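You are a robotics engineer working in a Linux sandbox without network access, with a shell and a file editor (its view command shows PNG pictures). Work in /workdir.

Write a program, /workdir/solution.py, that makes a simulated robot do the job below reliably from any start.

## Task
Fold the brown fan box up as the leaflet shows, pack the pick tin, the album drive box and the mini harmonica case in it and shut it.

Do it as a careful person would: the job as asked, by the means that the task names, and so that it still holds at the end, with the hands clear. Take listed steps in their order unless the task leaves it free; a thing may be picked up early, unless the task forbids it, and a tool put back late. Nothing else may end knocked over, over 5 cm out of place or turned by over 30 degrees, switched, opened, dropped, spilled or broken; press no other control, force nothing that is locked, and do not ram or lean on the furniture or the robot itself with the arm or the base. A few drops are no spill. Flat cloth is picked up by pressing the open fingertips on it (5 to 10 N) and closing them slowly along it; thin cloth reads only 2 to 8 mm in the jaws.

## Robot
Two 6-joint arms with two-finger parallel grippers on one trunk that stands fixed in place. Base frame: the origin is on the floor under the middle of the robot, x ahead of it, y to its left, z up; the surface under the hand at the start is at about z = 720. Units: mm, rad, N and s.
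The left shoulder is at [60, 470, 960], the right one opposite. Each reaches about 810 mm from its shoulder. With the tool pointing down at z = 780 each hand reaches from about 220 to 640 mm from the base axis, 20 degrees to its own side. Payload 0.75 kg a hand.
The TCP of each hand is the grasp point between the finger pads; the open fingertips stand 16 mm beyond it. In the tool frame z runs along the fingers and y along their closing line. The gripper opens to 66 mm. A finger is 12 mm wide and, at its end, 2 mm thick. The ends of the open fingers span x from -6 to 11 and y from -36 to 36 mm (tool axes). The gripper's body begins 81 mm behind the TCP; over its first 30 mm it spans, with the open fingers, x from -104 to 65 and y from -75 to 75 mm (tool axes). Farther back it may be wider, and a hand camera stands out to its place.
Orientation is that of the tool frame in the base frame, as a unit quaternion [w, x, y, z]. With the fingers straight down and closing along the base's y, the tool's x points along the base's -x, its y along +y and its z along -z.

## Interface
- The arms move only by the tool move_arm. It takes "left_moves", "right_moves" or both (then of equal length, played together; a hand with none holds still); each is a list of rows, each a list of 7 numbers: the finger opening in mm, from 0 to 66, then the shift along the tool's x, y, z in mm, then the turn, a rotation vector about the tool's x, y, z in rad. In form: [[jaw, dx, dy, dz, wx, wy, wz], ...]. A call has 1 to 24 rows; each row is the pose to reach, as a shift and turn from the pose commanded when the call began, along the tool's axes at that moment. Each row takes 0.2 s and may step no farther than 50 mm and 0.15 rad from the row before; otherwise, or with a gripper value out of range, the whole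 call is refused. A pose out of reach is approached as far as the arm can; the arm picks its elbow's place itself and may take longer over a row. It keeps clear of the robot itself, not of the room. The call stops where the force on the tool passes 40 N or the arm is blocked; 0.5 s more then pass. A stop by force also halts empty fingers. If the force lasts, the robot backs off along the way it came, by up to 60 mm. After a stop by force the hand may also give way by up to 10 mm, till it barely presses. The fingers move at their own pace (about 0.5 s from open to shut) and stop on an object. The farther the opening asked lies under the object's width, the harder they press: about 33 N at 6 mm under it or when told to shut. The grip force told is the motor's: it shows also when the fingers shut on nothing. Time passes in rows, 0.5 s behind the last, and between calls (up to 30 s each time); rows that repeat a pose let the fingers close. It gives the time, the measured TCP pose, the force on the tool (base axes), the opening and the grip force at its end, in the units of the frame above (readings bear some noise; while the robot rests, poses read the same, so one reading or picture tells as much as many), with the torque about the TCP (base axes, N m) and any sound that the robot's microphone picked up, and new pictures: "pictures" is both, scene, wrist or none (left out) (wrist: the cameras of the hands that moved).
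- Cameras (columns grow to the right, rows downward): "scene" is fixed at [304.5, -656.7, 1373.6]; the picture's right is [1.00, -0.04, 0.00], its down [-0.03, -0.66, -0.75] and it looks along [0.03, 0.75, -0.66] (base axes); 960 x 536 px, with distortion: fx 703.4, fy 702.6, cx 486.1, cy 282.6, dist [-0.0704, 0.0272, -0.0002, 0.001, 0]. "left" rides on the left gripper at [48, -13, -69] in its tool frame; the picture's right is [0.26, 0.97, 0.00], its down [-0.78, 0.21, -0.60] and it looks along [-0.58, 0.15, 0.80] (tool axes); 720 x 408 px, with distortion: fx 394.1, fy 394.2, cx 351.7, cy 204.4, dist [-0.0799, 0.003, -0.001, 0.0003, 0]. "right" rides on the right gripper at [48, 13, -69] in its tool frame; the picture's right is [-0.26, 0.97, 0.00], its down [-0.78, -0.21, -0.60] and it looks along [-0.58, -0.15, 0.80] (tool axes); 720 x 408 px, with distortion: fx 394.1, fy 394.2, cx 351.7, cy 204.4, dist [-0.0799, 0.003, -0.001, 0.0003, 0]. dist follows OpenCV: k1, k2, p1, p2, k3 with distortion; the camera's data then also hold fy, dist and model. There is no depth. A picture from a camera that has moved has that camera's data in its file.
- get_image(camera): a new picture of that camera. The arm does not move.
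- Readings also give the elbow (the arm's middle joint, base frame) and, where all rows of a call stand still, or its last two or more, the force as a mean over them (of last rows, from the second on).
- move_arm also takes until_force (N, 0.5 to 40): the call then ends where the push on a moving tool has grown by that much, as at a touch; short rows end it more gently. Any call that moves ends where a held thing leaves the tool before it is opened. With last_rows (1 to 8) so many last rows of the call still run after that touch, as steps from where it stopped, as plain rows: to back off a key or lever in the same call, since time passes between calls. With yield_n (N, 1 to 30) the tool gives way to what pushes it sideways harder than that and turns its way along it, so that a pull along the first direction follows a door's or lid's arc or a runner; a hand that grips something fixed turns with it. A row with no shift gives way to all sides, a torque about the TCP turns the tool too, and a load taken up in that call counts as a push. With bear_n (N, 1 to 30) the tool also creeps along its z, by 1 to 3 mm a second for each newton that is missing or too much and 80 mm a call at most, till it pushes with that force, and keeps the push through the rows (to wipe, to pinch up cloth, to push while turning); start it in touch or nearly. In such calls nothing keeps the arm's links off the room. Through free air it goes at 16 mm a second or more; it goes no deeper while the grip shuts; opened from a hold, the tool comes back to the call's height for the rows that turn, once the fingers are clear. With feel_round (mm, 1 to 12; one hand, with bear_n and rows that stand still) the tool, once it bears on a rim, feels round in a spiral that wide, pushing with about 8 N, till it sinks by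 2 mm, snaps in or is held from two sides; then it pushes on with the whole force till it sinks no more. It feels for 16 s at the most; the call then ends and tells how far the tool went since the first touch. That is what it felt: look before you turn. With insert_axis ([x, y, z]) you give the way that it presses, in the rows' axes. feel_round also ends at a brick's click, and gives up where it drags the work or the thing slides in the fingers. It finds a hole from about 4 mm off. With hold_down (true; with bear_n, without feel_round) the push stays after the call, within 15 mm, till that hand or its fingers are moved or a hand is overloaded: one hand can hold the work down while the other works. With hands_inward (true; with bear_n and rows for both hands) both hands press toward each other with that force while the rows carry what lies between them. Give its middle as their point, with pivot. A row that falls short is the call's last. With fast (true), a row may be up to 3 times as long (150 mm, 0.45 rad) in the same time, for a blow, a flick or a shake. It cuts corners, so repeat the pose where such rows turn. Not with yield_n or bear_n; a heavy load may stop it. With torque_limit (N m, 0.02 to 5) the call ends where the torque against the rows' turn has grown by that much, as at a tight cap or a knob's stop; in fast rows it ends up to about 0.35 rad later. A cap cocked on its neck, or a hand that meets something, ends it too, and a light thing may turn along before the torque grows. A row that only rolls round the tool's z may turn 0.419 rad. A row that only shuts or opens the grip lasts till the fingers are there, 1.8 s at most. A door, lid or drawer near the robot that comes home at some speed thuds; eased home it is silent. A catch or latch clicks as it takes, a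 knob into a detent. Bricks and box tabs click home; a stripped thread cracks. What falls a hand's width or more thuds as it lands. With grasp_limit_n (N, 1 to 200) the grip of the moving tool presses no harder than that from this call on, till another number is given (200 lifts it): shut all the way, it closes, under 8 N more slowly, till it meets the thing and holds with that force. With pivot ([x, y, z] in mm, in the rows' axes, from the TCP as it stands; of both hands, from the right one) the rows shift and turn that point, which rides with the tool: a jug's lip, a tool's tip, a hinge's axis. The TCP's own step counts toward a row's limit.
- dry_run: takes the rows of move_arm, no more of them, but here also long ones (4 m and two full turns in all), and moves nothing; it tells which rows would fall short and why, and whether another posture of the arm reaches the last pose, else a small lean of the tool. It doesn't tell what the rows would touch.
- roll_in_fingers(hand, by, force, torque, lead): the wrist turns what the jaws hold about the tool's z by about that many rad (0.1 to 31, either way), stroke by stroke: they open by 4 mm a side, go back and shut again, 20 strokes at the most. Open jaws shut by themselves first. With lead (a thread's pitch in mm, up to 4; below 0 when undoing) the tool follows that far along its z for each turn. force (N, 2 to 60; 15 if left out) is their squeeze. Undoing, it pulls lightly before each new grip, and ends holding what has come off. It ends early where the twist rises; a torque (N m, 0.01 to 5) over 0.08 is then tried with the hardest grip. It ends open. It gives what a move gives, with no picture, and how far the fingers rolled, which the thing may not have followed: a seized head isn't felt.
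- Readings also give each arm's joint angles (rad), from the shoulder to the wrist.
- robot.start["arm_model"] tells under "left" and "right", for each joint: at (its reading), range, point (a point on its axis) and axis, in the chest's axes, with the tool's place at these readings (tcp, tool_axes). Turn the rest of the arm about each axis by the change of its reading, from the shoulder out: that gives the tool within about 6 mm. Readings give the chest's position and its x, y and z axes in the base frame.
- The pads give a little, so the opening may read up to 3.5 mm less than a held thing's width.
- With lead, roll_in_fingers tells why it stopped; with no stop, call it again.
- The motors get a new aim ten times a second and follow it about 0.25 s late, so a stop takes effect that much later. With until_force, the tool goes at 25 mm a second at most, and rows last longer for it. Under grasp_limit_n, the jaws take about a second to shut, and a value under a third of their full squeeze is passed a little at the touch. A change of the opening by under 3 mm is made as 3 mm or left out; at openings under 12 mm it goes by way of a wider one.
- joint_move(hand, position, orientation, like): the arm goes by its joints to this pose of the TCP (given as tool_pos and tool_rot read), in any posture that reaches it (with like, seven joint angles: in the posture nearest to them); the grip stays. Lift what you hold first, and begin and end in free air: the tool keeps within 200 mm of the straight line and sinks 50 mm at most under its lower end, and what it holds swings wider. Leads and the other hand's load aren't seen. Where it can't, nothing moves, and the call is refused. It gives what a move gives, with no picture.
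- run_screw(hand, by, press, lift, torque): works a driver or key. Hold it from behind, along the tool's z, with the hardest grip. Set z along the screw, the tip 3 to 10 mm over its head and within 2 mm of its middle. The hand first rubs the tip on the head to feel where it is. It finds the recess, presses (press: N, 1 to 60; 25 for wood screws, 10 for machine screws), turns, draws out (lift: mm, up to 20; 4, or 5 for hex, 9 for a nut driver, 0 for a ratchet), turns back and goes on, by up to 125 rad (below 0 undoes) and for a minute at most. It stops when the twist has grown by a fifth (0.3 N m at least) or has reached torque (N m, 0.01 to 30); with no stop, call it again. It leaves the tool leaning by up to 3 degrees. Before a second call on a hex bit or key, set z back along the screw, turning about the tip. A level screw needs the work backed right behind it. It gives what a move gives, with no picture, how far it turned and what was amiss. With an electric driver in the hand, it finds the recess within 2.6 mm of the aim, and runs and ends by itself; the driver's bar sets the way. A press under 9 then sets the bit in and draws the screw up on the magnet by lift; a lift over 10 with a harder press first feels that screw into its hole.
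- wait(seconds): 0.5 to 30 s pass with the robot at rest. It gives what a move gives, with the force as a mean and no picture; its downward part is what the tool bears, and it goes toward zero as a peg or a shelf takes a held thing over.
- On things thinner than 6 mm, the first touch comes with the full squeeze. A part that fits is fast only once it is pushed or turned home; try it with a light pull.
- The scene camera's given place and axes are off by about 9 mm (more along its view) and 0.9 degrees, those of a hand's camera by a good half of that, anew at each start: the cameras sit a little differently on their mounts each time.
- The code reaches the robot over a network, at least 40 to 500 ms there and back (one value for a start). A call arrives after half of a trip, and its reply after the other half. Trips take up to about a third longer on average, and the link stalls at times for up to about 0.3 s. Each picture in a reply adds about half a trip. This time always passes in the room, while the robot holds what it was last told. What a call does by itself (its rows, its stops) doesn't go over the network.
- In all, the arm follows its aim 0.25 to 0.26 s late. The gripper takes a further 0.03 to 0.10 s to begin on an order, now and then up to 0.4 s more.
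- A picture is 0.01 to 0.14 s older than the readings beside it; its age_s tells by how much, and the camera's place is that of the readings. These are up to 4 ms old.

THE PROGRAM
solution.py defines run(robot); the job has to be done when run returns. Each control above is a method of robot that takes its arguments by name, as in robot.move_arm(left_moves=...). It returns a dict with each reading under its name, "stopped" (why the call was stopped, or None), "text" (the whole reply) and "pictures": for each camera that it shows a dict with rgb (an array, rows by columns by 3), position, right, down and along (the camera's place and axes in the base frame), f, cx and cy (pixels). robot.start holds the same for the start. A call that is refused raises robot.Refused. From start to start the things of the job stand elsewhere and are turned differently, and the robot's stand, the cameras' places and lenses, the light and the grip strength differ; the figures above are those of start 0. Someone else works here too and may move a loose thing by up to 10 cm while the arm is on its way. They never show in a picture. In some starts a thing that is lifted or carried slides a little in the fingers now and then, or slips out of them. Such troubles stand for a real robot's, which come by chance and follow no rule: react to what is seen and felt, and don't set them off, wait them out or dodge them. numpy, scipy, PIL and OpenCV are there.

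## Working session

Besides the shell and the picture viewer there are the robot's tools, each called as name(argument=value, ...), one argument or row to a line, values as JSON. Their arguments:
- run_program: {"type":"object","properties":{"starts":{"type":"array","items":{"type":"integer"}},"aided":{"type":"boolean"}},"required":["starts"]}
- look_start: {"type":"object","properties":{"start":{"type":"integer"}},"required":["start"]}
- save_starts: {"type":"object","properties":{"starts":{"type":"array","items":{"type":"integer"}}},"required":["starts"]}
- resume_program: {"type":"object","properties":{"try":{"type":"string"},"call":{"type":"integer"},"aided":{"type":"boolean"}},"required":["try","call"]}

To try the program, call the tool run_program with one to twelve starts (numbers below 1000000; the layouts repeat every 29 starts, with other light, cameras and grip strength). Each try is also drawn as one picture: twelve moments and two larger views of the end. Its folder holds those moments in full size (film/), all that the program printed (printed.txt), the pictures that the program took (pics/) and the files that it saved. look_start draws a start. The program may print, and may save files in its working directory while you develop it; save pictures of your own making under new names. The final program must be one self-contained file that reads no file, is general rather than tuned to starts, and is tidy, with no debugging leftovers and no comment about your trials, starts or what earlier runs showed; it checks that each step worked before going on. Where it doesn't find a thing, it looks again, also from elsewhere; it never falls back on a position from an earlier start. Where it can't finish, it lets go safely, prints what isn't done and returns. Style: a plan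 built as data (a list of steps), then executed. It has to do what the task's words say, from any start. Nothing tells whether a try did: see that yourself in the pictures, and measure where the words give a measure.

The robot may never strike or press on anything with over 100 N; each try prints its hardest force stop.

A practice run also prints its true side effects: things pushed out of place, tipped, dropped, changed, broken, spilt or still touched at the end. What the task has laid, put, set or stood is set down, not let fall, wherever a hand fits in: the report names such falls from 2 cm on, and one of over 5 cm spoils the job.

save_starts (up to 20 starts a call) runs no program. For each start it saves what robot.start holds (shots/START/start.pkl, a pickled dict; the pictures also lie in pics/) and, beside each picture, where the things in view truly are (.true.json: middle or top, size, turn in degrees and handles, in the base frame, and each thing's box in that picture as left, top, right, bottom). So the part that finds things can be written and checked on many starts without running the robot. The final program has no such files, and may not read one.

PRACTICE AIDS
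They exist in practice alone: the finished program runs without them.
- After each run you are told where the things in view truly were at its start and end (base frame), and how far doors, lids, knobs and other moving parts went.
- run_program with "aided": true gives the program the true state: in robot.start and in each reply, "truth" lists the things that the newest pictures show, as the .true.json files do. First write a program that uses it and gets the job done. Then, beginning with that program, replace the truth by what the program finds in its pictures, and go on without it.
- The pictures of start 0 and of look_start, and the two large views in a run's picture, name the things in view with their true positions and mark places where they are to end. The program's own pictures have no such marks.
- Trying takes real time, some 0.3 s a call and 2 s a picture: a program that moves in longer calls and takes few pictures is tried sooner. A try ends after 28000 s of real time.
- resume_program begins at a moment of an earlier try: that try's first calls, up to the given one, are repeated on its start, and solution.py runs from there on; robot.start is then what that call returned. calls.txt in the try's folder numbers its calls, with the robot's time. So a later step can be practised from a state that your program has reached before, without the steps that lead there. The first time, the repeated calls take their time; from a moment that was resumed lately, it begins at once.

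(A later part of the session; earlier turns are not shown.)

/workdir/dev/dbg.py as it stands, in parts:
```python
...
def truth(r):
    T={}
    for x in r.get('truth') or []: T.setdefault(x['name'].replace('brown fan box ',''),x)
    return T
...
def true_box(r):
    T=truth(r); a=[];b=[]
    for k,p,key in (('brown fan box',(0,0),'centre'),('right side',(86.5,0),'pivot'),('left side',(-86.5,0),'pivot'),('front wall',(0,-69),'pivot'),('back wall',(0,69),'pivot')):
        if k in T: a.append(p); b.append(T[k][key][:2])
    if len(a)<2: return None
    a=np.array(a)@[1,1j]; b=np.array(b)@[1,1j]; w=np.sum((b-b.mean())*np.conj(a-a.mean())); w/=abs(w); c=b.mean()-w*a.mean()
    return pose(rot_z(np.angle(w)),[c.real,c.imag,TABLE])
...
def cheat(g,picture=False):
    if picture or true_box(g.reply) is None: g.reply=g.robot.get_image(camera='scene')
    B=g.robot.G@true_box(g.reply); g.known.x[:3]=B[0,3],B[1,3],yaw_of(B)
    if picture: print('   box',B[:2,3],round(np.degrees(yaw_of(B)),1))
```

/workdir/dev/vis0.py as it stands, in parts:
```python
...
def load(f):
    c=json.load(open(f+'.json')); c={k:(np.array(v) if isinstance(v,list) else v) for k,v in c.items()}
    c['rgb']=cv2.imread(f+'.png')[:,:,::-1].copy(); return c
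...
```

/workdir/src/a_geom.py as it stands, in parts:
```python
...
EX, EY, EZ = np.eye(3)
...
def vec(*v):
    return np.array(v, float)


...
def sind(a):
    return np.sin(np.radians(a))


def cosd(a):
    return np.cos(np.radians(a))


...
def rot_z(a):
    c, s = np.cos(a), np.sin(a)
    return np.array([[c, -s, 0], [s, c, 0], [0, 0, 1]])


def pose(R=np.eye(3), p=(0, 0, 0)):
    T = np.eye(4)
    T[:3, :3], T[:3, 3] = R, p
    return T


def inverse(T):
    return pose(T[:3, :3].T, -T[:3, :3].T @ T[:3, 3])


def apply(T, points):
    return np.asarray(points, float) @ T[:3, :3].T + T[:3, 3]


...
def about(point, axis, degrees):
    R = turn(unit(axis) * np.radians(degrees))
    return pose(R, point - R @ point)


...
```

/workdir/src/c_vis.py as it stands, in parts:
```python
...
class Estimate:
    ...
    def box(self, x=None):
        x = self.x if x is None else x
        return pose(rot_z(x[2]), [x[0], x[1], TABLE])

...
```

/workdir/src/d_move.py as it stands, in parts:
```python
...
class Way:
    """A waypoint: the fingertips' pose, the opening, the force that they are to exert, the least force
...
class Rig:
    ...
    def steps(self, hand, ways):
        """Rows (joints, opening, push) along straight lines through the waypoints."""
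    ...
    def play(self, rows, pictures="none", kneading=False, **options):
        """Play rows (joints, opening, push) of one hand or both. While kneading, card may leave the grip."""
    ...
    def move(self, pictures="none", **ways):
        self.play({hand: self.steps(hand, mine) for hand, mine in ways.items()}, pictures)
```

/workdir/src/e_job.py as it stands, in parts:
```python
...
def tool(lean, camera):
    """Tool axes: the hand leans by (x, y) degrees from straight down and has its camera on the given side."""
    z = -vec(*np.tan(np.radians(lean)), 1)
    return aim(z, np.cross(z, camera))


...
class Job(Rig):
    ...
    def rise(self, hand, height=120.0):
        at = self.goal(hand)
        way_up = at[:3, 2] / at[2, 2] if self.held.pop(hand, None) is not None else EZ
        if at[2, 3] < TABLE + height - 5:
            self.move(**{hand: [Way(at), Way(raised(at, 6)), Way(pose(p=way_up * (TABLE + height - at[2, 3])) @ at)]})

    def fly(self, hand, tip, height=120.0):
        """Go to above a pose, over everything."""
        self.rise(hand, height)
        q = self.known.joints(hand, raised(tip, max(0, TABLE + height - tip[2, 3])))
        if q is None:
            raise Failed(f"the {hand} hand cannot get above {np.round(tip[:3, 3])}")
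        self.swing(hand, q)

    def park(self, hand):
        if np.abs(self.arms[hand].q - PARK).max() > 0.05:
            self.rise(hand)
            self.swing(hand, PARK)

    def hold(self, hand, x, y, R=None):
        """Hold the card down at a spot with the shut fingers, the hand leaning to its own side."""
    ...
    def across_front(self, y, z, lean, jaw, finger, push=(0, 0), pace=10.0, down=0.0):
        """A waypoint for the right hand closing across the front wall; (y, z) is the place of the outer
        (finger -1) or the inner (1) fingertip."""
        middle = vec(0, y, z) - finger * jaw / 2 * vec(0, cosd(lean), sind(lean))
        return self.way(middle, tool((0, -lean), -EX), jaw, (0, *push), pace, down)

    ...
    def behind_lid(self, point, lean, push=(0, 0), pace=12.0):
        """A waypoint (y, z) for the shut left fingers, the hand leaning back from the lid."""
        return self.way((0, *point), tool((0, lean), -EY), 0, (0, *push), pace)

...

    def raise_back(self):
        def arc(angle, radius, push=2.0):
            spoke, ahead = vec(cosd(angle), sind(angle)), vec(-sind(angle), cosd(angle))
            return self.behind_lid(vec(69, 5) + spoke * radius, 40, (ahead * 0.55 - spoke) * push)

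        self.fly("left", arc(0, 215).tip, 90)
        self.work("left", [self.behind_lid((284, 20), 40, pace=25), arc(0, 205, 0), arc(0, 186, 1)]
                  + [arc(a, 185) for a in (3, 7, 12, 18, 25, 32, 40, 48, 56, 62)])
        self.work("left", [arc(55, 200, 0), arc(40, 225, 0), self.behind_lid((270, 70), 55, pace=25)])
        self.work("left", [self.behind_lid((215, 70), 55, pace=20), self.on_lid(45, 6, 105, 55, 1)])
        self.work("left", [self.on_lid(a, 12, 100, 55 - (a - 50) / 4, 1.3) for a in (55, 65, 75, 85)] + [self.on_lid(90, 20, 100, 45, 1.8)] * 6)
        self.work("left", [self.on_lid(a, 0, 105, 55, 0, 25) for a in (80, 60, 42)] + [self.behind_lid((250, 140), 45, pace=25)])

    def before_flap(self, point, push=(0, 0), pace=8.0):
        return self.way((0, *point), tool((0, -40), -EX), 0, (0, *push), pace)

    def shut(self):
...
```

```bash
cd /workdir; cat src/c_vis.py; cat dev/dbg.py dev/f3.py dev/mk.py
```

```text
# ------------------------------------------------------------------ vision

MOUNT = {"left": pose(turn([-0.5431, -0.4181, 1.2643]), [48.3, -12.9, -69.2]),
         "right": pose(turn([-0.4483, -0.5825, 1.7589]), [48.3, 12.9, -69.2])}


class Picture:
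    """A picture with its lens, and the joint readings that go with it."""

    def __init__(self, reply, camera):
        data = reply["pictures"][camera]
        self.camera, self.rgb = camera, np.asarray(data["rgb"])
        self.focal = vec(data["f"], data.get("fy", data["f"]))
        self.centre = vec(data["cx"], data["cy"])
        self.dist = np.asarray(data.get("dist", np.zeros(5)), float)
        u, _, v = np.linalg.svd(np.c_[data["right"], data["down"], data["along"]])
        self.stated = pose(u @ v, data["position"])
        self.q = read_joints(reply, camera) if camera in HANDS else None
        self.width = reply[camera + "_width"] if camera in HANDS else None
        self.smooth = cv2.GaussianBlur(self.rgb.astype(np.float32), (0, 0), 0.7)

    def project(self, points):
        """Pixels of points in the camera's frame; those far outside the view land outside the picture."""
        z = np.maximum(points[..., 2], 1e-3)
        x, y = np.clip(points[..., 0] / z, -1.5, 1.5), np.clip(points[..., 1] / z, -1.0, 1.0)
        k1, k2, p1, p2, k3 = self.dist
        r = x * x + y * y
        return np.stack([x * k + 2 * p1 * x * y + p2 * (r + 2 * x * x),
                         y * k + p1 * (r + 2 * y * y) + 2 * p2 * x * y], -1) * self.focal + self.centre

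    def sample(self, uv, image=None):
        uv = uv.astype(np.float32)
        return cv2.remap(self.smooth if image is None else image, uv[..., 0], uv[..., 1], cv2.INTER_LINEAR,
                         borderMode=cv2.BORDER_CONSTANT, borderValue=(np.nan,) * 4)

    def normals(self, points, along, outward):
        """Pixels of edge points and the edges' outward normals there; all given in the camera's frame."""
        uv = self.project(points)
        t = self.project(points + along * 0.5) - uv
        n = np.c_[t[:, 1], -t[:, 0]] / (np.linalg.norm(t, axis=1)[:, None] + 1e-9)
        return uv, n * np.sign(((self.project(points + outward * 0.5) - uv) * n).sum(1))[:, None]

    def find_edges(self, uv, n, span, score):
        """The best edge within span pixels along each normal. score rates the colour profiles:
        it is given a function that tells the colours so many pixels outside the candidate."""
        margin = 18
        s = np.arange(-2 * span - margin, 2 * span + margin + 1) * 0.5
        profile = self.sample(uv[:, None] + n[:, None] * s[None, :, None])
        index = np.arange(margin, len(s) - margin)
        strength, valid = score(lambda px: profile[:, index + int(2 * px)])
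        strength = np.nan_to_num(strength)
        rating = np.where(valid, strength, 0) * (1 - 0.3 * (s[index] / span) ** 2)
        best, rows = rating.argmax(1), np.arange(len(uv))
        found = (rating[rows, best] > 10) & (best > 0) & (best < len(index) - 1)
        best = np.clip(best, 1, len(index) - 2)
        a, b, c = (strength[rows, best + k] for k in (-1, 0, 1))
        fine = np.clip(0.5 * (a - c) / np.minimum(a - 2 * b + c, -1e-6), -1, 1)
        return found, uv + n * (s[index][best] + 0.5 * fine)[:, None]


def redness(rgb):
    return np.log((rgb[..., 0] + 4) / (rgb[..., 1] + 4))


def is_card(rgb):
    yellowness = np.log((rgb[..., 1] + 4) / (rgb[..., 2] + 4))
    return (redness(rgb) > 0.1) & (rgb[..., 0] > 55) & (yellowness < 0.62) & (yellowness > 0.1)


def is_table(rgb):
    return (redness(rgb) < -0.08) & (rgb[..., 1] > 36) & (rgb[..., 1] > rgb[..., 2] * 0.95)


def card_to_table(at):
    outside = np.any([is_table(at(px)) for px in (2, 4, 6, 8.5)], 0)
    return at(-1)[..., 0] - at(1)[..., 0], is_card(at(-2.5)) & outside


def finger_to_card(at):
    return at(1)[..., 0] - at(-1)[..., 0], is_card(at(3)) & (at(-3)[..., 0] < 0.55 * at(3)[..., 0])


def robust_fit(residuals, x, information, centre, scale, steps=3):
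    """Gauss-Newton steps on Cauchy-weighted residuals with a Gaussian prior. Gives x and its information."""
    delta = 1e-3 / np.sqrt(np.diag(information))
    r = residuals(x)
    J = np.array([(residuals(x + d * e) - r) / d for d, e in zip(delta, np.eye(len(x)))]).T
    start, base = x, r
    for _ in range(steps * 3):
        r = base + J @ (x - start)
        w = 0.25 / (scale ** 2 + r ** 2)
        total = information + (J.T * w) @ J
        x = x - np.linalg.solve(total, J.T @ (w * r) + information @ (x - centre))
    return x, total


def finger_outline(width):
    """Points on the fingers' outlines near their tips, with the edges' directions and outward sides."""
    points, along, outward = [], [], []
    for s in (-1, 1):
        near, far = vec(10.5, s * width / 2, 16), vec(0.7, s * width / 2, 16)
        edges = [(far, near - far, EZ, np.linspace(0.15, 0.85, 12)),
                 (far, vec(-0.18, 0, -1), -EX, np.linspace(2, 26, 12)),
                 (near + (0, s * 1.45, 0), vec(0.23, s * 0.29, -1), vec(1, s, 0), np.linspace(3, 22, 10))]
        for origin, direction, side, steps in edges:
            points += [origin + direction * u for u in steps]
            along += [unit(direction)] * len(steps)
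            outward += [side] * len(steps)
    return np.array(points), np.array(along), np.array(outward)


def fit_fingers(pictures):
    """The pose of a hand's camera in the frame of its fingertips, from pictures of the fingers over card."""
    hand = pictures[0].camera
    x, information = np.zeros(6), np.diag(1 / vec(0.012, 0.012, 0.012, 5, 5, 5) ** 2)

    def to_camera(x):
        return inverse(MOUNT[hand] @ nudge(x))

    for span in (70, 50, 30, 16, 8, 4, 3):
        T, seen = to_camera(x), []
        for picture in pictures:
            points, along, outward = finger_outline(picture.width)
            uv, n = picture.normals(apply(T, points), along @ T[:3, :3].T, outward @ T[:3, :3].T)
            found, edge = picture.find_edges(uv, n, span, finger_to_card)
            seen.append((points[found], edge[found], n[found]))
        points, edge, n = (np.concatenate(part) for part in zip(*seen))
        if len(points) < 40:
            return None

        def residuals(x):
            return ((pictures[0].project(apply(to_camera(x), points)) - edge) * n).sum(1)

        x, _ = robust_fit(residuals, x, information, 0, span / 5)
    if np.median(np.abs(residuals(x))) > 1.2:
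        return None
    return pose(p=-TIP) @ MOUNT[hand] @ nudge(x)


class Estimate:
    """What is known of the box's place, the arms' joint offsets and the cameras' mounts, with its spread."""
    BOX, SCENE = slice(0, 3), slice(3, 9)
    ARM = {"left": slice(9, 27), "right": slice(27, 45)}
    ARM_SPREAD = [0.02, 0.025, 0.025, 0.05, 0.04, 0.04] + [0.004] * 3 + [2.5] * 3 + [0.02] * 3 + [5] * 3

    def __init__(self):
        self.x = np.zeros(45)
        self.spread = np.diag(np.r_[12, 12, 0.03, [0.012] * 3, [7] * 3, self.ARM_SPREAD * 2] ** 2)
        self.camera_at_tip = {hand: pose(p=-TIP) @ MOUNT[hand] for hand in HANDS}

    def box(self, x=None):
        x = self.x if x is None else x
        return pose(rot_z(x[2]), [x[0], x[1], TABLE])

    def loosen_box(self, shift, degrees):
        self.spread[self.BOX, self.BOX] += np.diag(vec(shift, shift, np.radians(degrees)) ** 2)

    def arm_terms(self, hand, x=None):
        a = (self.x if x is None else x)[self.ARM[hand]]
        middle = vec(380, 0, TABLE)
        return a[:6], pose(p=middle) @ nudge(a[6:12]) @ pose(p=-middle), MOUNT[hand] @ nudge(a[12:])

    def hand_camera(self, hand, q, x=None):
        offsets, base, mount = self.arm_terms(hand, x)
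        return base @ chain(hand, q + offsets)[0] @ mount

    def camera(self, picture, x=None):
        if picture.camera in HANDS:
            return self.hand_camera(picture.camera, picture.q, x)
        return picture.stated @ nudge((self.x if x is None else x)[self.SCENE])

    def tip(self, hand, q):
        return self.hand_camera(hand, q) @ inverse(self.camera_at_tip[hand])

    def joints(self, hand, tip, reach=REACH):
        offsets, base, mount = self.arm_terms(hand)
        q = joints_for(hand, inverse(base) @ tip @ self.camera_at_tip[hand] @ inverse(mount), reach)
        return None if q is None or np.any(np.abs(q - offsets)[3:] > 3.02) else q - offsets

    def see_flat(self, picture, spans=(40, 30, 20, 12, 8, 5, 3), keep=True):
        """Take in a picture of the flat blank. Gives the number of edge points that fit."""
        points = EDGE_POINT[EDGE_CUT] + EZ * CARD
        outward = EDGE_NORMAL[EDGE_CUT]
        along = np.cross(outward, EZ)
        wobble = vec(0.006, 0.006, 0.004, 0.8, 0.8, 0.8) * (1 if picture.camera in HANDS else 0.1)
        centre = np.r_[self.x, np.zeros(6)]
        information = np.diag(np.r_[np.zeros(45), 1 / wobble ** 2])
        information[:45, :45] = np.linalg.inv(self.spread)

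        def to_camera(x):
            return inverse(self.camera(picture, x) @ nudge(x[45:])) @ self.box(x)

        x = centre
        for span in spans:
            T = to_camera(x)
            uv, n = picture.normals(apply(T, points), along @ T[:3, :3].T, outward @ T[:3, :3].T)
            found, edge = picture.find_edges(uv, n, span, card_to_table)
            if found.sum() < 15:
                return 0

            def residuals(x):
                return ((picture.project(apply(to_camera(x), points[found])) - edge[found]) * n[found]).sum(1)

            x, total = robust_fit(residuals, x, information, centre, span / 5)
        self.last = (x[45:], found.sum(), np.median(np.abs(residuals(x))), (x - centre) @ information @ (x - centre), to_camera(x))
        if keep:
            self.x, self.spread = x[:45], np.linalg.inv(total)[:45, :45]
        return int((np.abs(residuals(x)) < 1.5).sum())




import pickle,base64,zlib,traceback
np.set_printoptions(precision=1,suppress=True,linewidth=200)
NAMES={'right side':'side+','left side':'side-','front wall':'front','wall top':'top','inner wall':'inner','back wall':'back','lid':'lid','lid flap':'flap','right lid wing':'wing+','left lid wing':'wing-','right front ear':'front ear+','left front ear':'front ear-','right back ear':'back ear+','left back ear':'back ear-'}
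SHORT={n:n.replace('front ear','fe').replace('back ear','be').replace('side','s').replace('wing','w') for n in NAMES.values()}
def truth(r):
    T={}
    for x in r.get('truth') or []: T.setdefault(x['name'].replace('brown fan box ',''),x)
    return T
def angles(r): return {NAMES[k]:v['now'] for k,v in truth(r).items() if k in NAMES}
def true_box(r):
    T=truth(r); a=[];b=[]
    for k,p,key in (('brown fan box',(0,0),'centre'),('right side',(86.5,0),'pivot'),('left side',(-86.5,0),'pivot'),('front wall',(0,-69),'pivot'),('back wall',(0,69),'pivot')):
        if k in T: a.append(p); b.append(T[k][key][:2])
    if len(a)<2: return None
    a=np.array(a)@[1,1j]; b=np.array(b)@[1,1j]; w=np.sum((b-b.mean())*np.conj(a-a.mean())); w/=abs(w); c=b.mean()-w*a.mean()
    return pose(rot_z(np.angle(w)),[c.real,c.imag,TABLE])
class Tap:
    """Counts calls, prints what truly happened, keeps a log."""
    def __init__(s,robot,n=0): s.r=robot; s.start=robot.start; s.Refused=robot.Refused; s.n=n; s.job=None; s.log=[]; s.seen={}; s.quiet=False
    def __getattr__(s,name):
        def f(**k):
            r=getattr(s.r,name)(**k)
            if name=='dry_run': return r
            s.n+=1; g=s.job; hs=[h for h in HANDS if h+'_moves' in k or k.get('hand')==h]
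            s.log.append(dict(n=s.n,name=name,hs=hs,r={a:b for a,b in r.items() if a!='pictures'},arms={h:dict(a.__dict__) for h,a in g.arms.items()},known=(g.known.x.copy(),g.known.camera_at_tip)))
            an=angles(r); ch=' '.join(f'{SHORT[n]}={v:.0f}' for n,v in an.items() if abs(v-s.seen.get(n,0))>1.2); s.seen.update({n:v for n,v in an.items() if abs(v-s.seen.get(n,0))>1.2})
            B=inverse(g.known.box()); out=''
            for h in hs:
                if h in getattr(g,'held',{}) and len(hs)>1: continue
                a=B@g.known.tip(h,read_joints(r,h)); b=B@g.goal(h); out+=f" {h[0]} {a[:3,3].round().astype(int)} e{(a-b)[:3,3].round().astype(int)} F{np.round(B[:3,:3]@r[h+'_ft_force']).astype(int)} w{r[h+'_width']:.0f}"
            TB=true_box(r); d=''
            if TB is not None:
                D=B@s.G@TB; t=truth(r).get('brown fan box',{}).get('tilt',0)
                if np.abs(D[:2,3]).max()>1.5 or abs(yaw_of(D))>0.015 or t: d=f' box{D[:2,3].round().astype(int)} {np.degrees(yaw_of(D)):.0f}'+(f' tilt {t}' if t else '')
            extra=[l for l in r.get('text','').split('\n') if any(w in l for w in('sound','hear','click','short','clear of','thud'))]
            if (name=='move_arm' and not s.quiet) or ch or extra or r.get('stopped'): print(f'{s.n}{out} | {ch}{d}',*extra,r.get('stopped') or '')
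            return r
        return f
def dev(robot,plan,cls=None):
    """plan: list of (name, function(job))."""
    st=pickle.loads(zlib.decompress(base64.b64decode(STATE)))
    tap=Tap(robot,st.get('n',0)); g=(cls or Job)(tap); tap.job=g; first=0
    if 'cal' in st:
        g.known.x,g.known.spread,g.known.camera_at_tip=st['cal']; tap.G=g.known.box()@inverse(true_box(robot.start))
    elif 'known' in st:
        g.known.__dict__.update(st['known']); g.__dict__.update(st['job']); tap.G=st['G']; tap.seen=st['seen']
        for h in HANDS: g.arms[h].__dict__.update(st['arms'][h])
        first=[p[0] for p in plan].index(st['step'])
    else: tap.G=np.eye(4)
    states={}
    def snap(name): states[name]=pickle.dumps(dict(n=tap.n,step=name,known=g.known.__dict__,arms={h:a.__dict__ for h,a in g.arms.items()},G=tap.G,seen=tap.seen,job={k:v for k,v in g.__dict__.items() if k not in('robot','reply','known','arms')}))
    try:
        for name,f in plan[first:]:
            snap(name); print('==',name,'@',tap.n); f(g)
        snap('end'); print('== end @',tap.n)
    except Exception: print(traceback.format_exc()[-700:])
    print({SHORT[n]:round(v) for n,v in tap.seen.items()})
    pickle.dump(states,open('states.pkl','wb')); pickle.dump(tap.log,open('log.pkl','wb'))
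def cheat(g,picture=False):
    if picture or true_box(g.reply) is None: g.reply=g.robot.get_image(camera='scene')
    B=g.robot.G@true_box(g.reply); g.known.x[:3]=B[0,3],B[1,3],yaw_of(B)
    if picture: print('   box',B[:2,3],round(np.degrees(yaw_of(B)),1))
def place(g,x,y):
    g.shove(vec(x,y)-g.known.box()[:2,3]); cheat(g,1)
def run(robot):
    dev(robot,[('look',lambda g:(setattr(g.robot,'quiet',True),cheat(g,1))),
      ('place',lambda g:place(g,386,45)),
      ('hold',lambda g:g.hold('right',0,-35)),
      ('s+',lambda g:(cheat(g),g.raise_side(1))),
      ('s-',lambda g:(cheat(g),g.raise_side(-1))),
      ('be-',lambda g:(cheat(g),g.turn_ear('back',-1))),
      ('be+',lambda g:(cheat(g),g.turn_ear('back',1))),
      ('swap',lambda g:(g.park('right'),cheat(g,1),g.hold('left',0,20))),
      ('fe-',lambda g:(setattr(g.robot,'quiet',True),cheat(g),g.turn_ear('front',-1))),
      ('fe+',lambda g:(cheat(g),g.turn_ear('front',1),cheat(g,1))),
      ('front',lambda g:(setattr(g.robot,'quiet',False),cheat(g),g.raise_front())),
      ('roll',lambda g:(cheat(g),g.roll_front())),
      ('carry',lambda g:(cheat(g),g.carry(388,-30),cheat(g,1))),
      ('hl',lambda g:(setattr(g.robot,'quiet',True),g.hold_lid())),
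      ('w+',lambda g:(cheat(g),g.crease_wing(1))),
      ('w-',lambda g:(cheat(g),g.crease_wing(-1))),
      ('flap',lambda g:(cheat(g),g.crease_flap(),cheat(g,1))),
      ('hb',lambda g:(setattr(g.robot,'quiet',False),g.hold('right',0,-10))),
      ('back',lambda g:(cheat(g),g.raise_back(),cheat(g,1))),
      ('shut',lambda g:(g.shut(),g.robot.wait(seconds=10),cheat(g,1))),
    ])
#!/usr/bin/env python3
# mk.py experiment.py [calNN.pkl | RUN step [as_step]]
import sys,glob,pickle,zlib,base64,py_compile
a=sys.argv[1:]; st={}
if len(a)==2: st={'cal':pickle.load(open('/workdir/dev/'+a[1],'rb'))}
elif len(a)>2:
    d=glob.glob(f'/workdir/runs/{a[1]}*')[0]; st=pickle.loads(pickle.load(open(d+'/states.pkl','rb'))[a[2]])
    if len(a)>3: st['step']=a[3]
    print('resume',d.split('/')[-1],'call',st['n'])
s=''.join(open(f).read() for f in sorted(glob.glob('/workdir/src/[a-y]_*.py')))+open('/workdir/dev/dbg.py').read()
s+="STATE='%s'\n"%base64.b64encode(zlib.compress(pickle.dumps(st))).decode()+open('/workdir/dev/'+a[0]).read()
open('/workdir/solution.py','w').write(s); py_compile.compile('/workdir/solution.py',doraise=True)
```

View /workdir/start0/pics/000_scene.png

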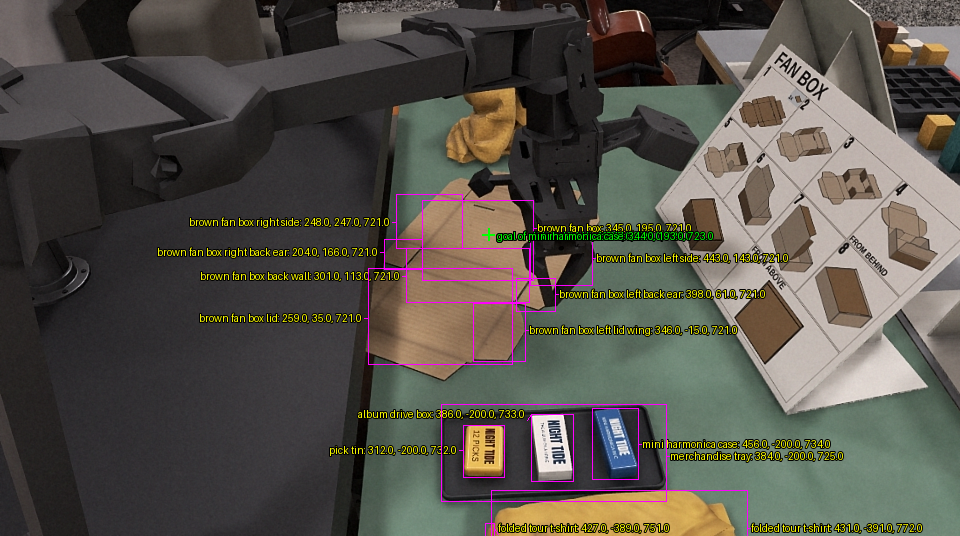

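```bash
cd /workdir; ls runs/052_start17 runs/052_start17/film runs/052_start17/pics; cat runs/052_start17/printed.txt | tail -30; cat dev/mont.py; ls runs | tail -60 | tr '\n' ' '
```

```text
runs/052_start17:
calls.txt
film
film.png
log.pkl
pics
printed.txt
solution.py
states.pkl

runs/052_start17/film:
00_164s.png
01_175s.png
02_196s.png
03_207s.png
04_218s.png
05_231s.png
06_257s.png
07_273s.png
08_288s.png
09_303s.png
10_327s.png
11_334s.png

runs/052_start17/pics:
179_scene.json
179_scene.png
== hb @ 139
141 r [ -4  88 119] e[ 1  2 -1] F[ 6 11 -4] w0 |  
143 r [ 0 -5  8] e[0 5 4] F[ 1  3 22] w0 | inner=94 top=85 box[0 1] 0 tilt 3 
== back @ 143
144 l [ -1 284  89] e[-1  0 -1] F[2 0 3] w66 | inner=92 top=88 box[ 0 -1] -0 tilt 3 
145 l [ -2 191 144] e[ -2  35 -24] F[-1  1 -4] w0 | flap=62 inner=89 top=90 lid=14 back=32 box[-1 -3] -0 tilt 1 
146 l [ -3 155 168] e[-3 -1  0] F[ 0  2 -4] w0 | flap=67 back=44 box[-1 -3] -0 tilt 1 
147 l [  0 271  66] e[ 0  1 -4] F[-5  1  3] w0 | flap=49 inner=88 top=91 back=10 lid=-2 box[-2 -3] 0 tilt 1 
148 l [  4 220  70] e[  4  47 -43] F[-1  1  2] w0 | flap=80 lid=-1 box[ -1 -23] -0 stopped in row 5 (right hand): the force on the tool passed its limit at 40 N (the readings are from after the stop); the commanded pose is now the measured one
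                              ~~~~~~~~~~~~^^
  File "solution.py", line 837, in raise_back
    self.work("left", [self.behind_lid((215, 70), 55, pace=20), self.on_lid(45, 6, 105, 55, 1)])
    ~~~~~~~~~^^^^^^^^^^^^^^^^^^^^^^^^^^^^^^^^^^^^^^^^^^^^^^^^^^^^^^^^^^^^^^^^^^^^^^^^^^^^^^^^^^^
  File "solution.py", line 655, in work
    self.play(rows, pictures, **options)
    ~~~~~~~~~^^^^^^^^^^^^^^^^^^^^^^^^^^^
  File "solution.py", line 558, in play
    raise Failed(f"the arm was stopped: {trouble}")
<run_path>.Failed: the arm was stopped: stopped in row 5 (right hand): the force on the tool passed its limit at 40 N (the readings are from after the stop); the commanded pose is now the measured one

{'s+': 92, 'fe+': 90, 'be+': 90, 's-': 92, 'be-': 89, 'fe-': 90, 'inner': 88, 'top': 91, 'front': 90, 'back': 10, 'w+': 102, 'w-': 93, 'flap': 80, 'lid': -1}
import sys,cv2,numpy as np,glob
def mont(files,out,cols=2,w=720):
    ims=[]
    for f in files:
        im=cv2.imread(f); im=cv2.resize(im,(w,int(w*408/720)),interpolation=cv2.INTER_AREA if im.shape[1]>w else cv2.INTER_CUBIC)
        cv2.putText(im,f.split('/')[-1][:-4],(5,18),0,0.55,(0,255,255),2); ims.append(im)
    while len(ims)%cols: ims.append(ims[0]*0)
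    cv2.imwrite(out,np.vstack([np.hstack(ims[i:i+cols]) for i in range(0,len(ims),cols)]))
if __name__=='__main__':
    mont(sys.argv[3:],'/tmp/m.png',int(sys.argv[1]),int(sys.argv[2]))
003_start4 004_start4 005_start12 005_start17 006_start12 007_start12 008_start12 009_start12 010_start12 011_start12 012_start12 013_start12 014_start12 015_start17 016_start17 017_start17 018_start17 019_start17 020_start17 021_start17 022_start17 023_start17 024_start17 025_start17 026_start17 027_start17 028_start17 029_start17 030_start17 031_start17 032_start17 033_start17 034_start17 035_start17 036_start17 037_start17 038_start17 039_start17 040_start17 041_start17 042_start17 043_start17 044_start17 045_start17 046_start17 047_start17 048_start17 049_start17 050_start17 051_start17 052_start17 
```

```bash
cd /workdir; python3 - <<'EOF'
import re
s=open('src/e_job.py').read()
a=s.index('    def raise_back(self):'); b=s.index('    def before_flap')
s=s[:a]+'''    def under_lid(self, corner, slope, push=0.0, pace=12.0):
        """The same with the lid's far edge at corner and the lid at that slope, resting on the fingers."""
        along = vec(cosd(max(slope, 63)), sind(max(slope, 63)))
        normal = vec(-along[1], along[0])
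        return self.behind_lid(corner - along * 30 - normal * 6, 40, vec(-sind(slope), cosd(slope)) * push, pace)

    def raise_back(self):
        def pinch(tilt, jaw=0, z=12):
            way = self.across_front(-65, z, 2, jaw, 0, pace=15)
            B = self.known.box()
            way.tip = B @ about(vec(0, -70, 0), EX, tilt) @ inverse(B) @ way.tip
            return way

        def lifted(back, lid, push=1.3):
            corner = vec(69, 1) + 48 * vec(cosd(back), sind(back)) + 128.4 * vec(cosd(back + lid), sind(back + lid))
            return self.under_lid(corner, back + lid, push)

        self.park("left")
        self.fly("right", pinch(0, z=62).tip)
        self.move(right=[pinch(0, 36, z) for z in (62, 62, 12)])
        self.move(right=[pinch(0)] * 3)
        self.move(right=[pinch(tilt) for tilt in range(4, 21, 4)])
        self.fly("left", self.under_lid(vec(266, 180), 20).tip)
        self.move(left=[self.under_lid(vec(236, 104), 20, pace=20), self.under_lid(vec(225, 100), 20, pace=6)])
        self.move(right=[pinch(tilt) for tilt in range(16, -1, -4)], left=[lifted(24, 12, 0.6)])
        self.move(left=[lifted(back, 14 + back / 20) for back in range(30, 91, 10)])
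        self.move(left=[lifted(90, 30, 1.8)] * 25)
        self.move(left=[lifted(back, 8, 0) for back in (80, 65, 50, 35)] + [self.under_lid(vec(266, 180), 20, pace=20)])
        self.move(right=[pinch(0, 30)] * 3)
        self.rise("right")

'''+s[b:]
open('src/e_job.py','w').write(s)
s=open('dev/f3.py').read()
s=s.replace("('hb',lambda g:(setattr(g.robot,'quiet',False),g.hold('right',0,-10))),","('hb',lambda g:(setattr(g.robot,'quiet',False),)),")
s=s.replace("      ('shut'","      #('shut'")
open('dev/f3.py','w').write(s)
EOF
python3 dev/mk.py f3.py 051 end hb
```

```text
resume 051_start17 call 139
```

resume_program(
  try="051_start17",
  call=139,
  aided=true,
)

```text
start 17: the program ran to its end; ended at 348 s after 16 calls; force stops 0; side effects: none; picture: runs/053_start17/film.png
truly, at the start (base frame, mm): brown fan box middle [441.0, 89.0, 722.0], turned 8.0 degrees; pick tin middle [438.0, -224.0, 732.0], turned 85.0 degrees; brown fan box inside top [441.0, 90.0, 723.0], turned 8.0 degrees; album drive box middle [364.0, -223.0, 733.0], turned 89.0 degrees; mini harmonica case middle [294.0, -222.0, 734.0], turned 94.0 degrees; folded tour t-shirt middle [431.0, -441.0, 772.0], turned -90.0 degrees; folded tour t-shirt middle [427.0, -439.0, 751.0], turned -89.0 degrees; merchandise tray middle [366.0, -223.0, 725.0], turned 89.0 degrees; folded tour t-shirt middle [427.0, -445.0, 730.0], turned -91.0 degrees; brown fan box left side middle [332.0, 72.0, 722.0], turned to 0.0 degrees (shut 90.0, open 0.0); brown fan box left front ear middle [346.0, -21.0, 722.0], turned to -0.0 degrees (shut 90.0, open 0.0); brown fan box left back ear middle [318.0, 164.0, 721.0], turned to 0.0 degrees (shut 90.0, open 0.0); brown fan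 box front wall middle [455.0, -4.0, 722.0], turned to -0.0 degrees (shut 90.0, open 0.0); brown fan box wall top middle [459.0, -31.0, 722.0], turned to -0.0 degrees (shut 90.0, open 0.0); brown fan box inner wall middle [463.0, -57.0, 722.0], turned to 0.0 degrees (shut 90.0, open 0.0); brown fan box back wall middle [428.0, 181.0, 722.0], turned to 0.2 degrees (shut 90.0, open 0.0)
truly, at the end (base frame, mm): brown fan box middle [378.0, -24.0, 721.0], turned -3.0 degrees; pick tin middle [438.0, -224.0, 732.0], turned 85.0 degrees; brown fan box inside top [378.0, -23.0, 723.0], turned -3.0 degrees; album drive box middle [364.0, -223.0, 733.0], turned 89.0 degrees; mini harmonica case middle [294.0, -222.0, 734.0], turned 94.0 degrees; brown fan box wall top middle [375.0, -90.0, 770.0], turned to 84.1 degrees (shut 90.0, open 0.0); brown fan box lid flap middle [388.0, 161.0, 871.0], turned to 44.9 degrees (shut 90.0, open 0.0); brown fan box inner wall middle [375.0, -86.0, 747.0], turned to 95.0 degrees (shut 90.0, open 0.0); brown fan box front wall middle [375.0, -94.0, 746.0], turned to 89.4 degrees (shut 90.0, open 0.0); brown fan box lid middle [386.0, 122.0, 802.0], turned to 9.0 degrees (shut 90.0, open 0.0); brown fan box right side middle [464.0, -29.0, 746.0], turned to 91.5 degrees (shut 90.0, open 0.0); brown fan box left side middle [293.0, -20.0, 746.0], turned to 91.5 degrees (shut 90.0, open 0.0); brown fan box left lid wing middle [304.0, 114.0, 816.0], turned to 93.0 degrees (shut 90.0, open 0.0); brown fan box right lid wing middle [464.0, 106.0, 816.0], turned to 101.6 degrees (shut 90.0, open 0.0); brown fan box right back ear middle [441.0, 38.0, 745.0], turned to 89.5 degrees (shut 90.0, open 0.0); brown fan box left back ear middle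 [323.0, 45.0, 745.0], turned to 88.6 degrees (shut 90.0, open 0.0)
truly, parts that move: brown fan box left side turns from 90 (shut) to 0 (open) degrees: 0 at the start, 0 to 91.5 on the way, 91.5 at the end; brown fan box left front ear turns from 90 (shut) to 0 (open) degrees: -0 at the start, -0 to -0 on the way, -0 at the end; brown fan box left back ear turns from 90 (shut) to 0 (open) degrees: 0 at the start, 0 to 90.1 on the way, 88.6 at the end; brown fan box front wall turns from 90 (shut) to 0 (open) degrees: -0 at the start, -0 to 90.4 on the way, 89.4 at the end; brown fan box wall top turns from 90 (shut) to 0 (open) degrees: -0 at the start, -0 to 84.9 on the way, 84.1 at the end; brown fan box inner wall turns from 90 (shut) to 0 (open) degrees: 0 at the start, 0 to 95 on the way, 95 at the end; brown fan box back wall turns from 90 (shut) to 0 (open) degrees: 0.2 at the start, -1.1 to 90.5 on the way, 41.2 at the end; brown fan box lid turns from 90 (shut) to 0 (open) degrees: 0.1 at the start, -0.5 to 23.9 on the way, 9 at the end
== hb @ 139
== back @ 139
141 r [ -4  88 118] e[ 0  2 -2] F[ 6 11 -4] w0 |  
143 r [  1 -66  14] e[ 1 -1  2] F[1 1 3] w36 |  
144 r [  1 -67  14] e[ 1 -2  2] F[0 0 6] w8 |  box[0 1] -0 tilt 2 
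145 r [  0 -69  14] e[0 0 1] F[ 4  5 -4] w8 | top=84 box[-1 -2] 1 tilt 22 
147 l [  1 218  69] e[ 1  1 -1] F[-5  3  3] w0 |  box[-1 -3] 0 tilt 22 
148 l [  1 210  64] e[ 1  1 -3] F[-5  1  2] w0 r [  2 -66  14] e[ 2 -1  2] F[-5 -7  5] w8 | lid=12 back=15 box[2 2] -1 tilt 6 
149 l [ -4  42 143] e[-4 -1 -1] F[-4  7  1] w0 | back=90 be-=90 box[2 2] -1 tilt 6 
150 l [  1  27 134] e[ 1  2 -3] F[-5  9  2] w0 | lid=24 flap=45 box[3 1] -0 tilt 5 
151 l [  1  27 134] e[ 1  2 -3] F[-4  9  2] w0 |  box[3 1] -0 tilt 5 
152 l [  0 260 150] e[0 2 0] F[ 4 -1 -4] w0 | be-=89 lid=10 back=46 box[3 2] -0 tilt 4 
153 r [ -1 -66  12] e[-1 -1  0] F[-3 -5  1] w30 | back=41 box[3 1] -0 
154 r [ -1 -66 118] e[-1 -1 -2] F[ 0 -1 -5] w30 |  box[3 1] -0 
   box [378.6 -27.1] -3.2
== end @ 155
{'s+': 92, 'fe+': 90, 'be+': 90, 's-': 92, 'be-': 89, 'fe-': 90, 'inner': 98, 'top': 84, 'front': 90, 'back': 41, 'w+': 102, 'w-': 93, 'flap': 45, 'lid': 10}
```

View /workdir/runs/053_start17/film.png

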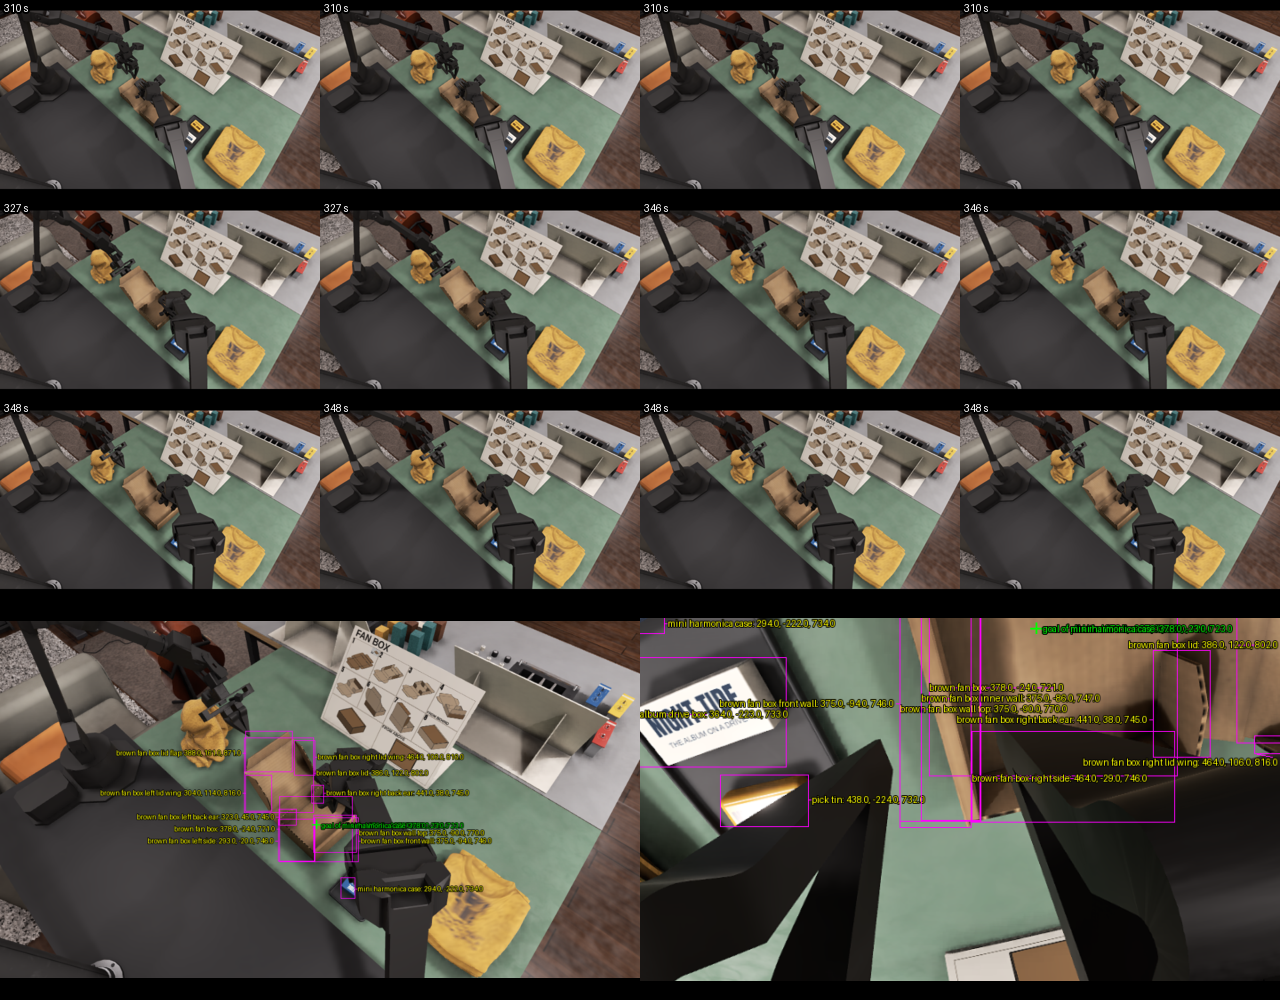

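```bash
cd /workdir; python3 - <<'EOF'
import json,glob
d=json.load(open(glob.glob('shots/17/pics/*scene*.true.json')[0]))
for x in (d if isinstance(d,list) else d['things'] if 'things' in d else d.values()):
    if 'fan box' not in x['name']: print(x)
EOF
python3 dev/mont.py 4 480 $(for i in 0 1 2 3 4 5 6 7 8 9 10 11 12 13 14 15 16 18 19 20; do ls shots/$i/pics/*scene.png; done)
```

```text
{'name': 'pick tin', 'centre': [438.0, -224.0, 732.0], 'size': [60.0, 42.0, 17.0], 'yaw': 85.0, 'tilt': 0, 'foot_top_z': [724.0, 741.0], 'box': [571, 328, 612, 367]}
{'name': 'album drive box', 'centre': [364.0, -223.0, 733.0], 'size': [75.0, 36.0, 18.0], 'yaw': 89.0, 'tilt': 0, 'foot_top_z': [724.0, 742.0], 'box': [539, 354, 589, 401]}
{'name': 'mini harmonica case', 'centre': [294.0, -222.0, 734.0], 'size': [80.0, 30.0, 21.0], 'yaw': 94.0, 'tilt': 0, 'foot_top_z': [724.0, 745.0], 'box': [511, 384, 562, 430]}
{'name': 'folded tour t-shirt', 'centre': [431.0, -441.0, 772.0], 'size': [215.0, 244.0, 21.0], 'yaw': -90.0, 'tilt': 0, 'foot_top_z': [760.0, 784.0], 'box': [616, 342, 797, 518]}
{'name': 'folded tour t-shirt', 'centre': [427.0, -439.0, 751.0], 'size': [215.0, 244.0, 21.0], 'yaw': -89.0, 'tilt': 0, 'foot_top_z': [739.0, 763.0], 'box': [611, 357, 673, 498]}
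{'name': 'merchandise tray', 'centre': [366.0, -223.0, 725.0], 'size': [110.0, 240.0, 10.0], 'yaw': 89.0, 'tilt': 0, 'foot_top_z': [720.0, 730.0], 'box': [493, 313, 631, 452]}
{'name': 'folded tour t-shirt', 'centre': [427.0, -445.0, 730.0], 'size': [215.0, 244.0, 21.0], 'yaw': -91.0, 'tilt': 0, 'foot_top_z': [720.0, 741.0]}
```

View /tmp/m.png

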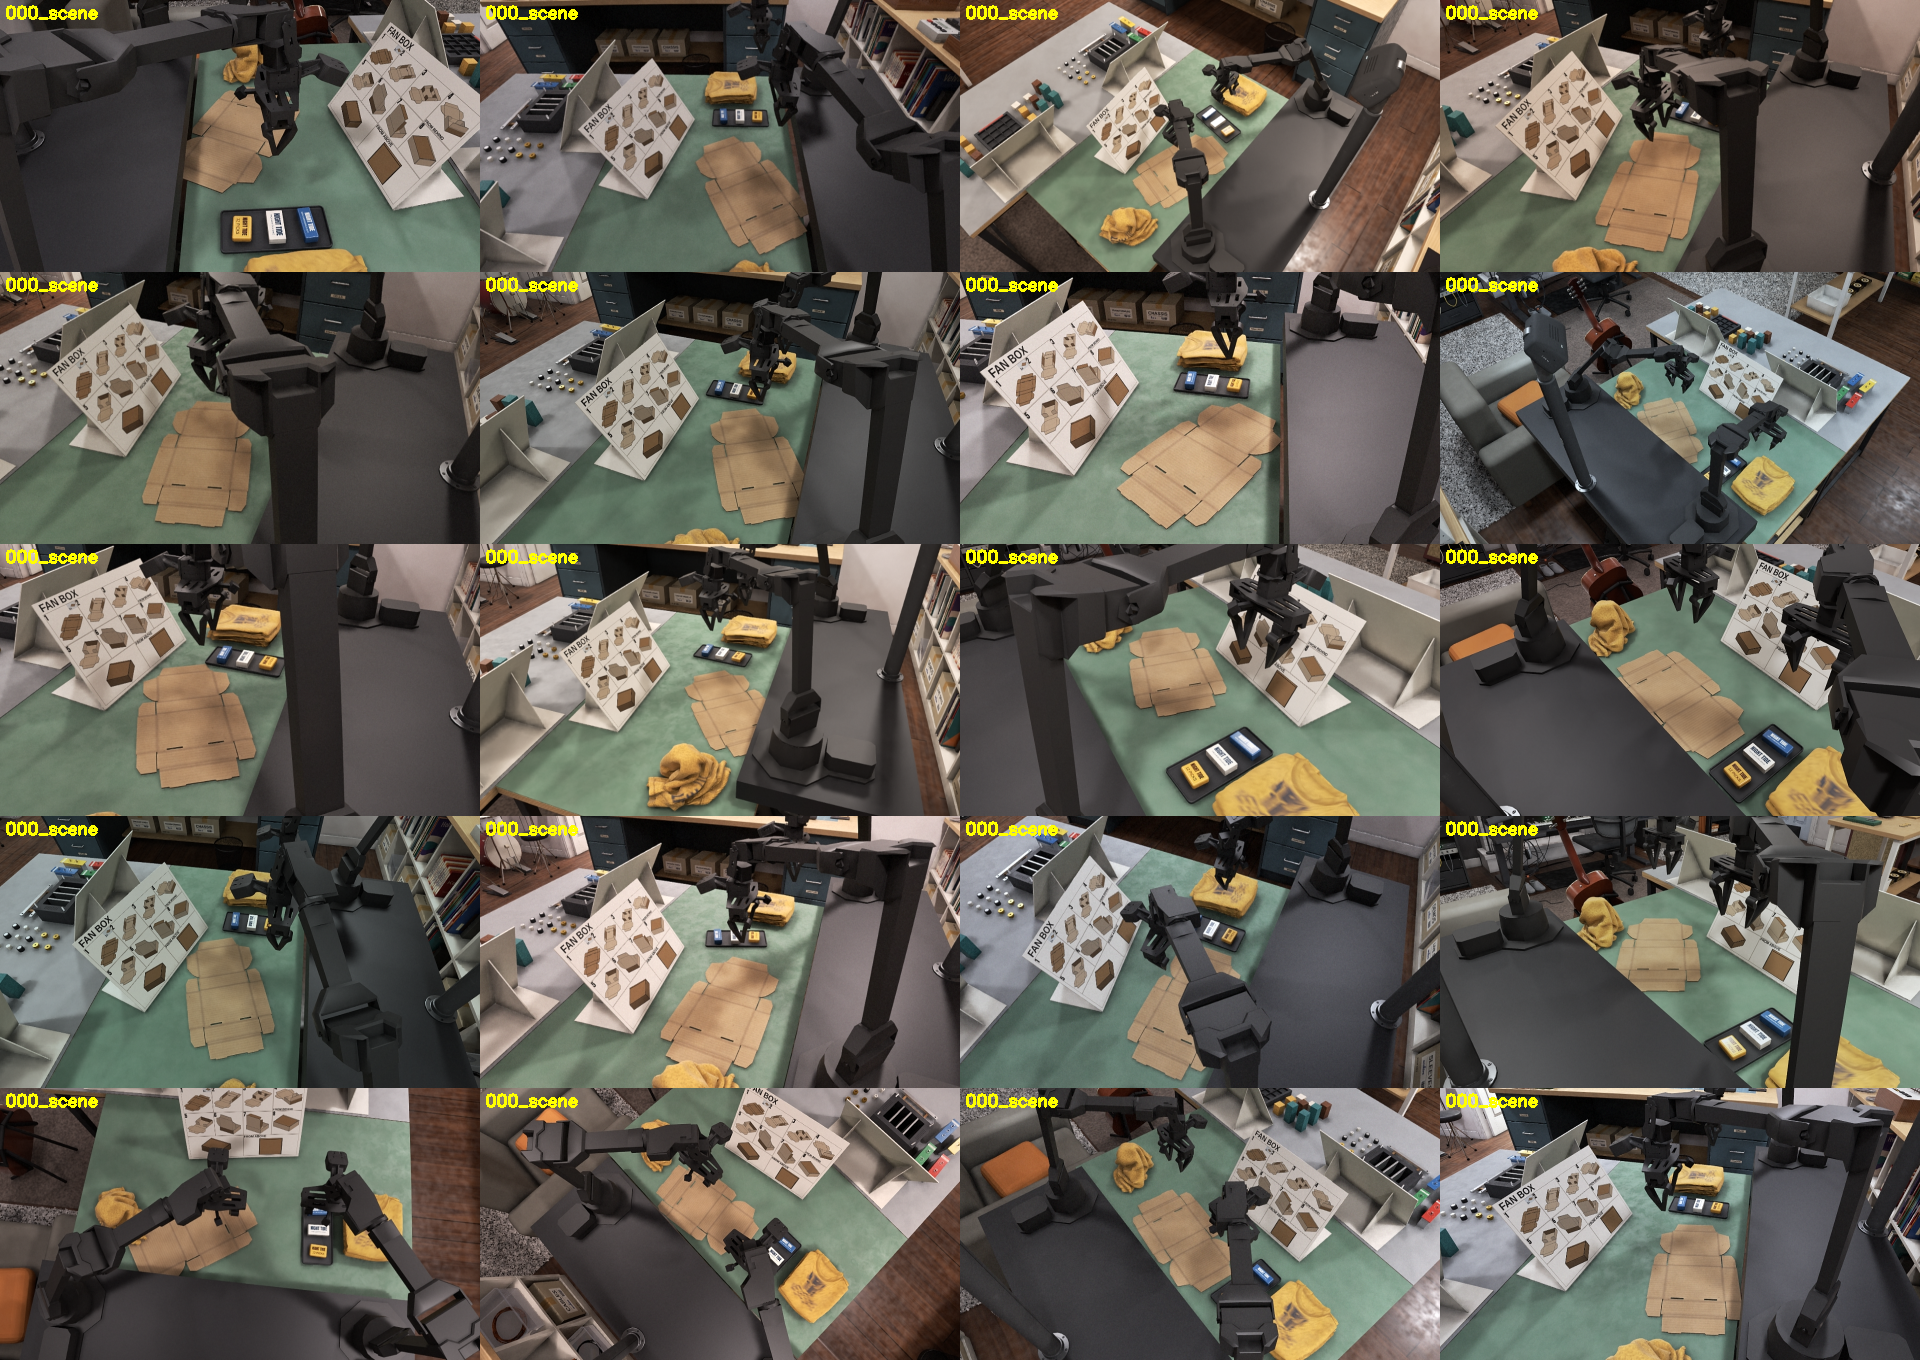

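```bash
cd /workdir; python3 - <<'EOF'
s=open('src/e_job.py').read()
b=s.index('    def before_flap')
s=s[:b]+'''    def pack(self, item, width, x):
        """item: its pose, x along its length, the origin under its middle."""
        lean = 12
        ahead = item[:3, 0] * np.sign(item[1, 0])
        R = tool(-ahead[:2] * lean, ahead)
        inside = tool((0, -lean), EY)

        def over(z, jaw, pace=25.0):
            return Way(pose(R, item[:3, 3] + EZ * z), jaw, pace=pace)

        self.fly("right", over(0, 0).tip, 110)
        self.move("wrist", right=[over(60, width + 18), over(60, width + 18)])
        self.move(right=[over(28, width + 18), over(4, width + 18, 8)])
        self.play({"right": self.steps("right", [over(4, 0)] * 7)}, grasp_limit_n=20)
        self.move("wrist", right=[over(12, 0, 6), over(70, 0), self.way((x, 4, 72), inside)])
        self.move(right=[self.way((x, 4, 30), inside, pace=15), self.way((x, 4, 6), inside, pace=6)])
        self.move(right=[self.way((x, 4, 6), inside, width + 5)] * 3)
        self.move("wrist", right=[self.way((x, 2, 30), inside, width + 5, pace=10), self.way((x, -10, 110), inside, width + 5)])

'''+s[b:]
open('src/e_job.py','w').write(s)
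s=open('dev/f3.py').read()
s=s.replace("      #('shut'","""      ('p1',lambda g:pk(g,'pick tin',42,45.5)),
      ('p2',lambda g:pk(g,'album drive box',36,-6)),
      ('p3',lambda g:pk(g,'mini harmonica case',30,-51.5)),
      ('shut'""")
s=s.replace("def run(robot)","""ITEMS={'pick tin':(438,-224,85),'album drive box':(364,-223,89),'mini harmonica case':(294,-222,94)}
def pk(g,name,w,x):
    cheat(g); a,b,c=ITEMS[name]
    g.pack(g.robot.G@pose(rot_z(np.radians(c)),(a,b,724)),w,x)
    t=truth(g.reply).get(name)
    if t: print(name,apply(inverse(true_box(g.reply)),t['centre']),t['yaw'])
def run(robot)""")
s=s.replace("('shut',lambda g:(g.shut()","('shut',lambda g:(cheat(g),g.shut()")
open('dev/f3.py','w').write(s)
EOF
python3 dev/mk.py f3.py 053 end p1
```

```text
resume 053_start17 call 155
```

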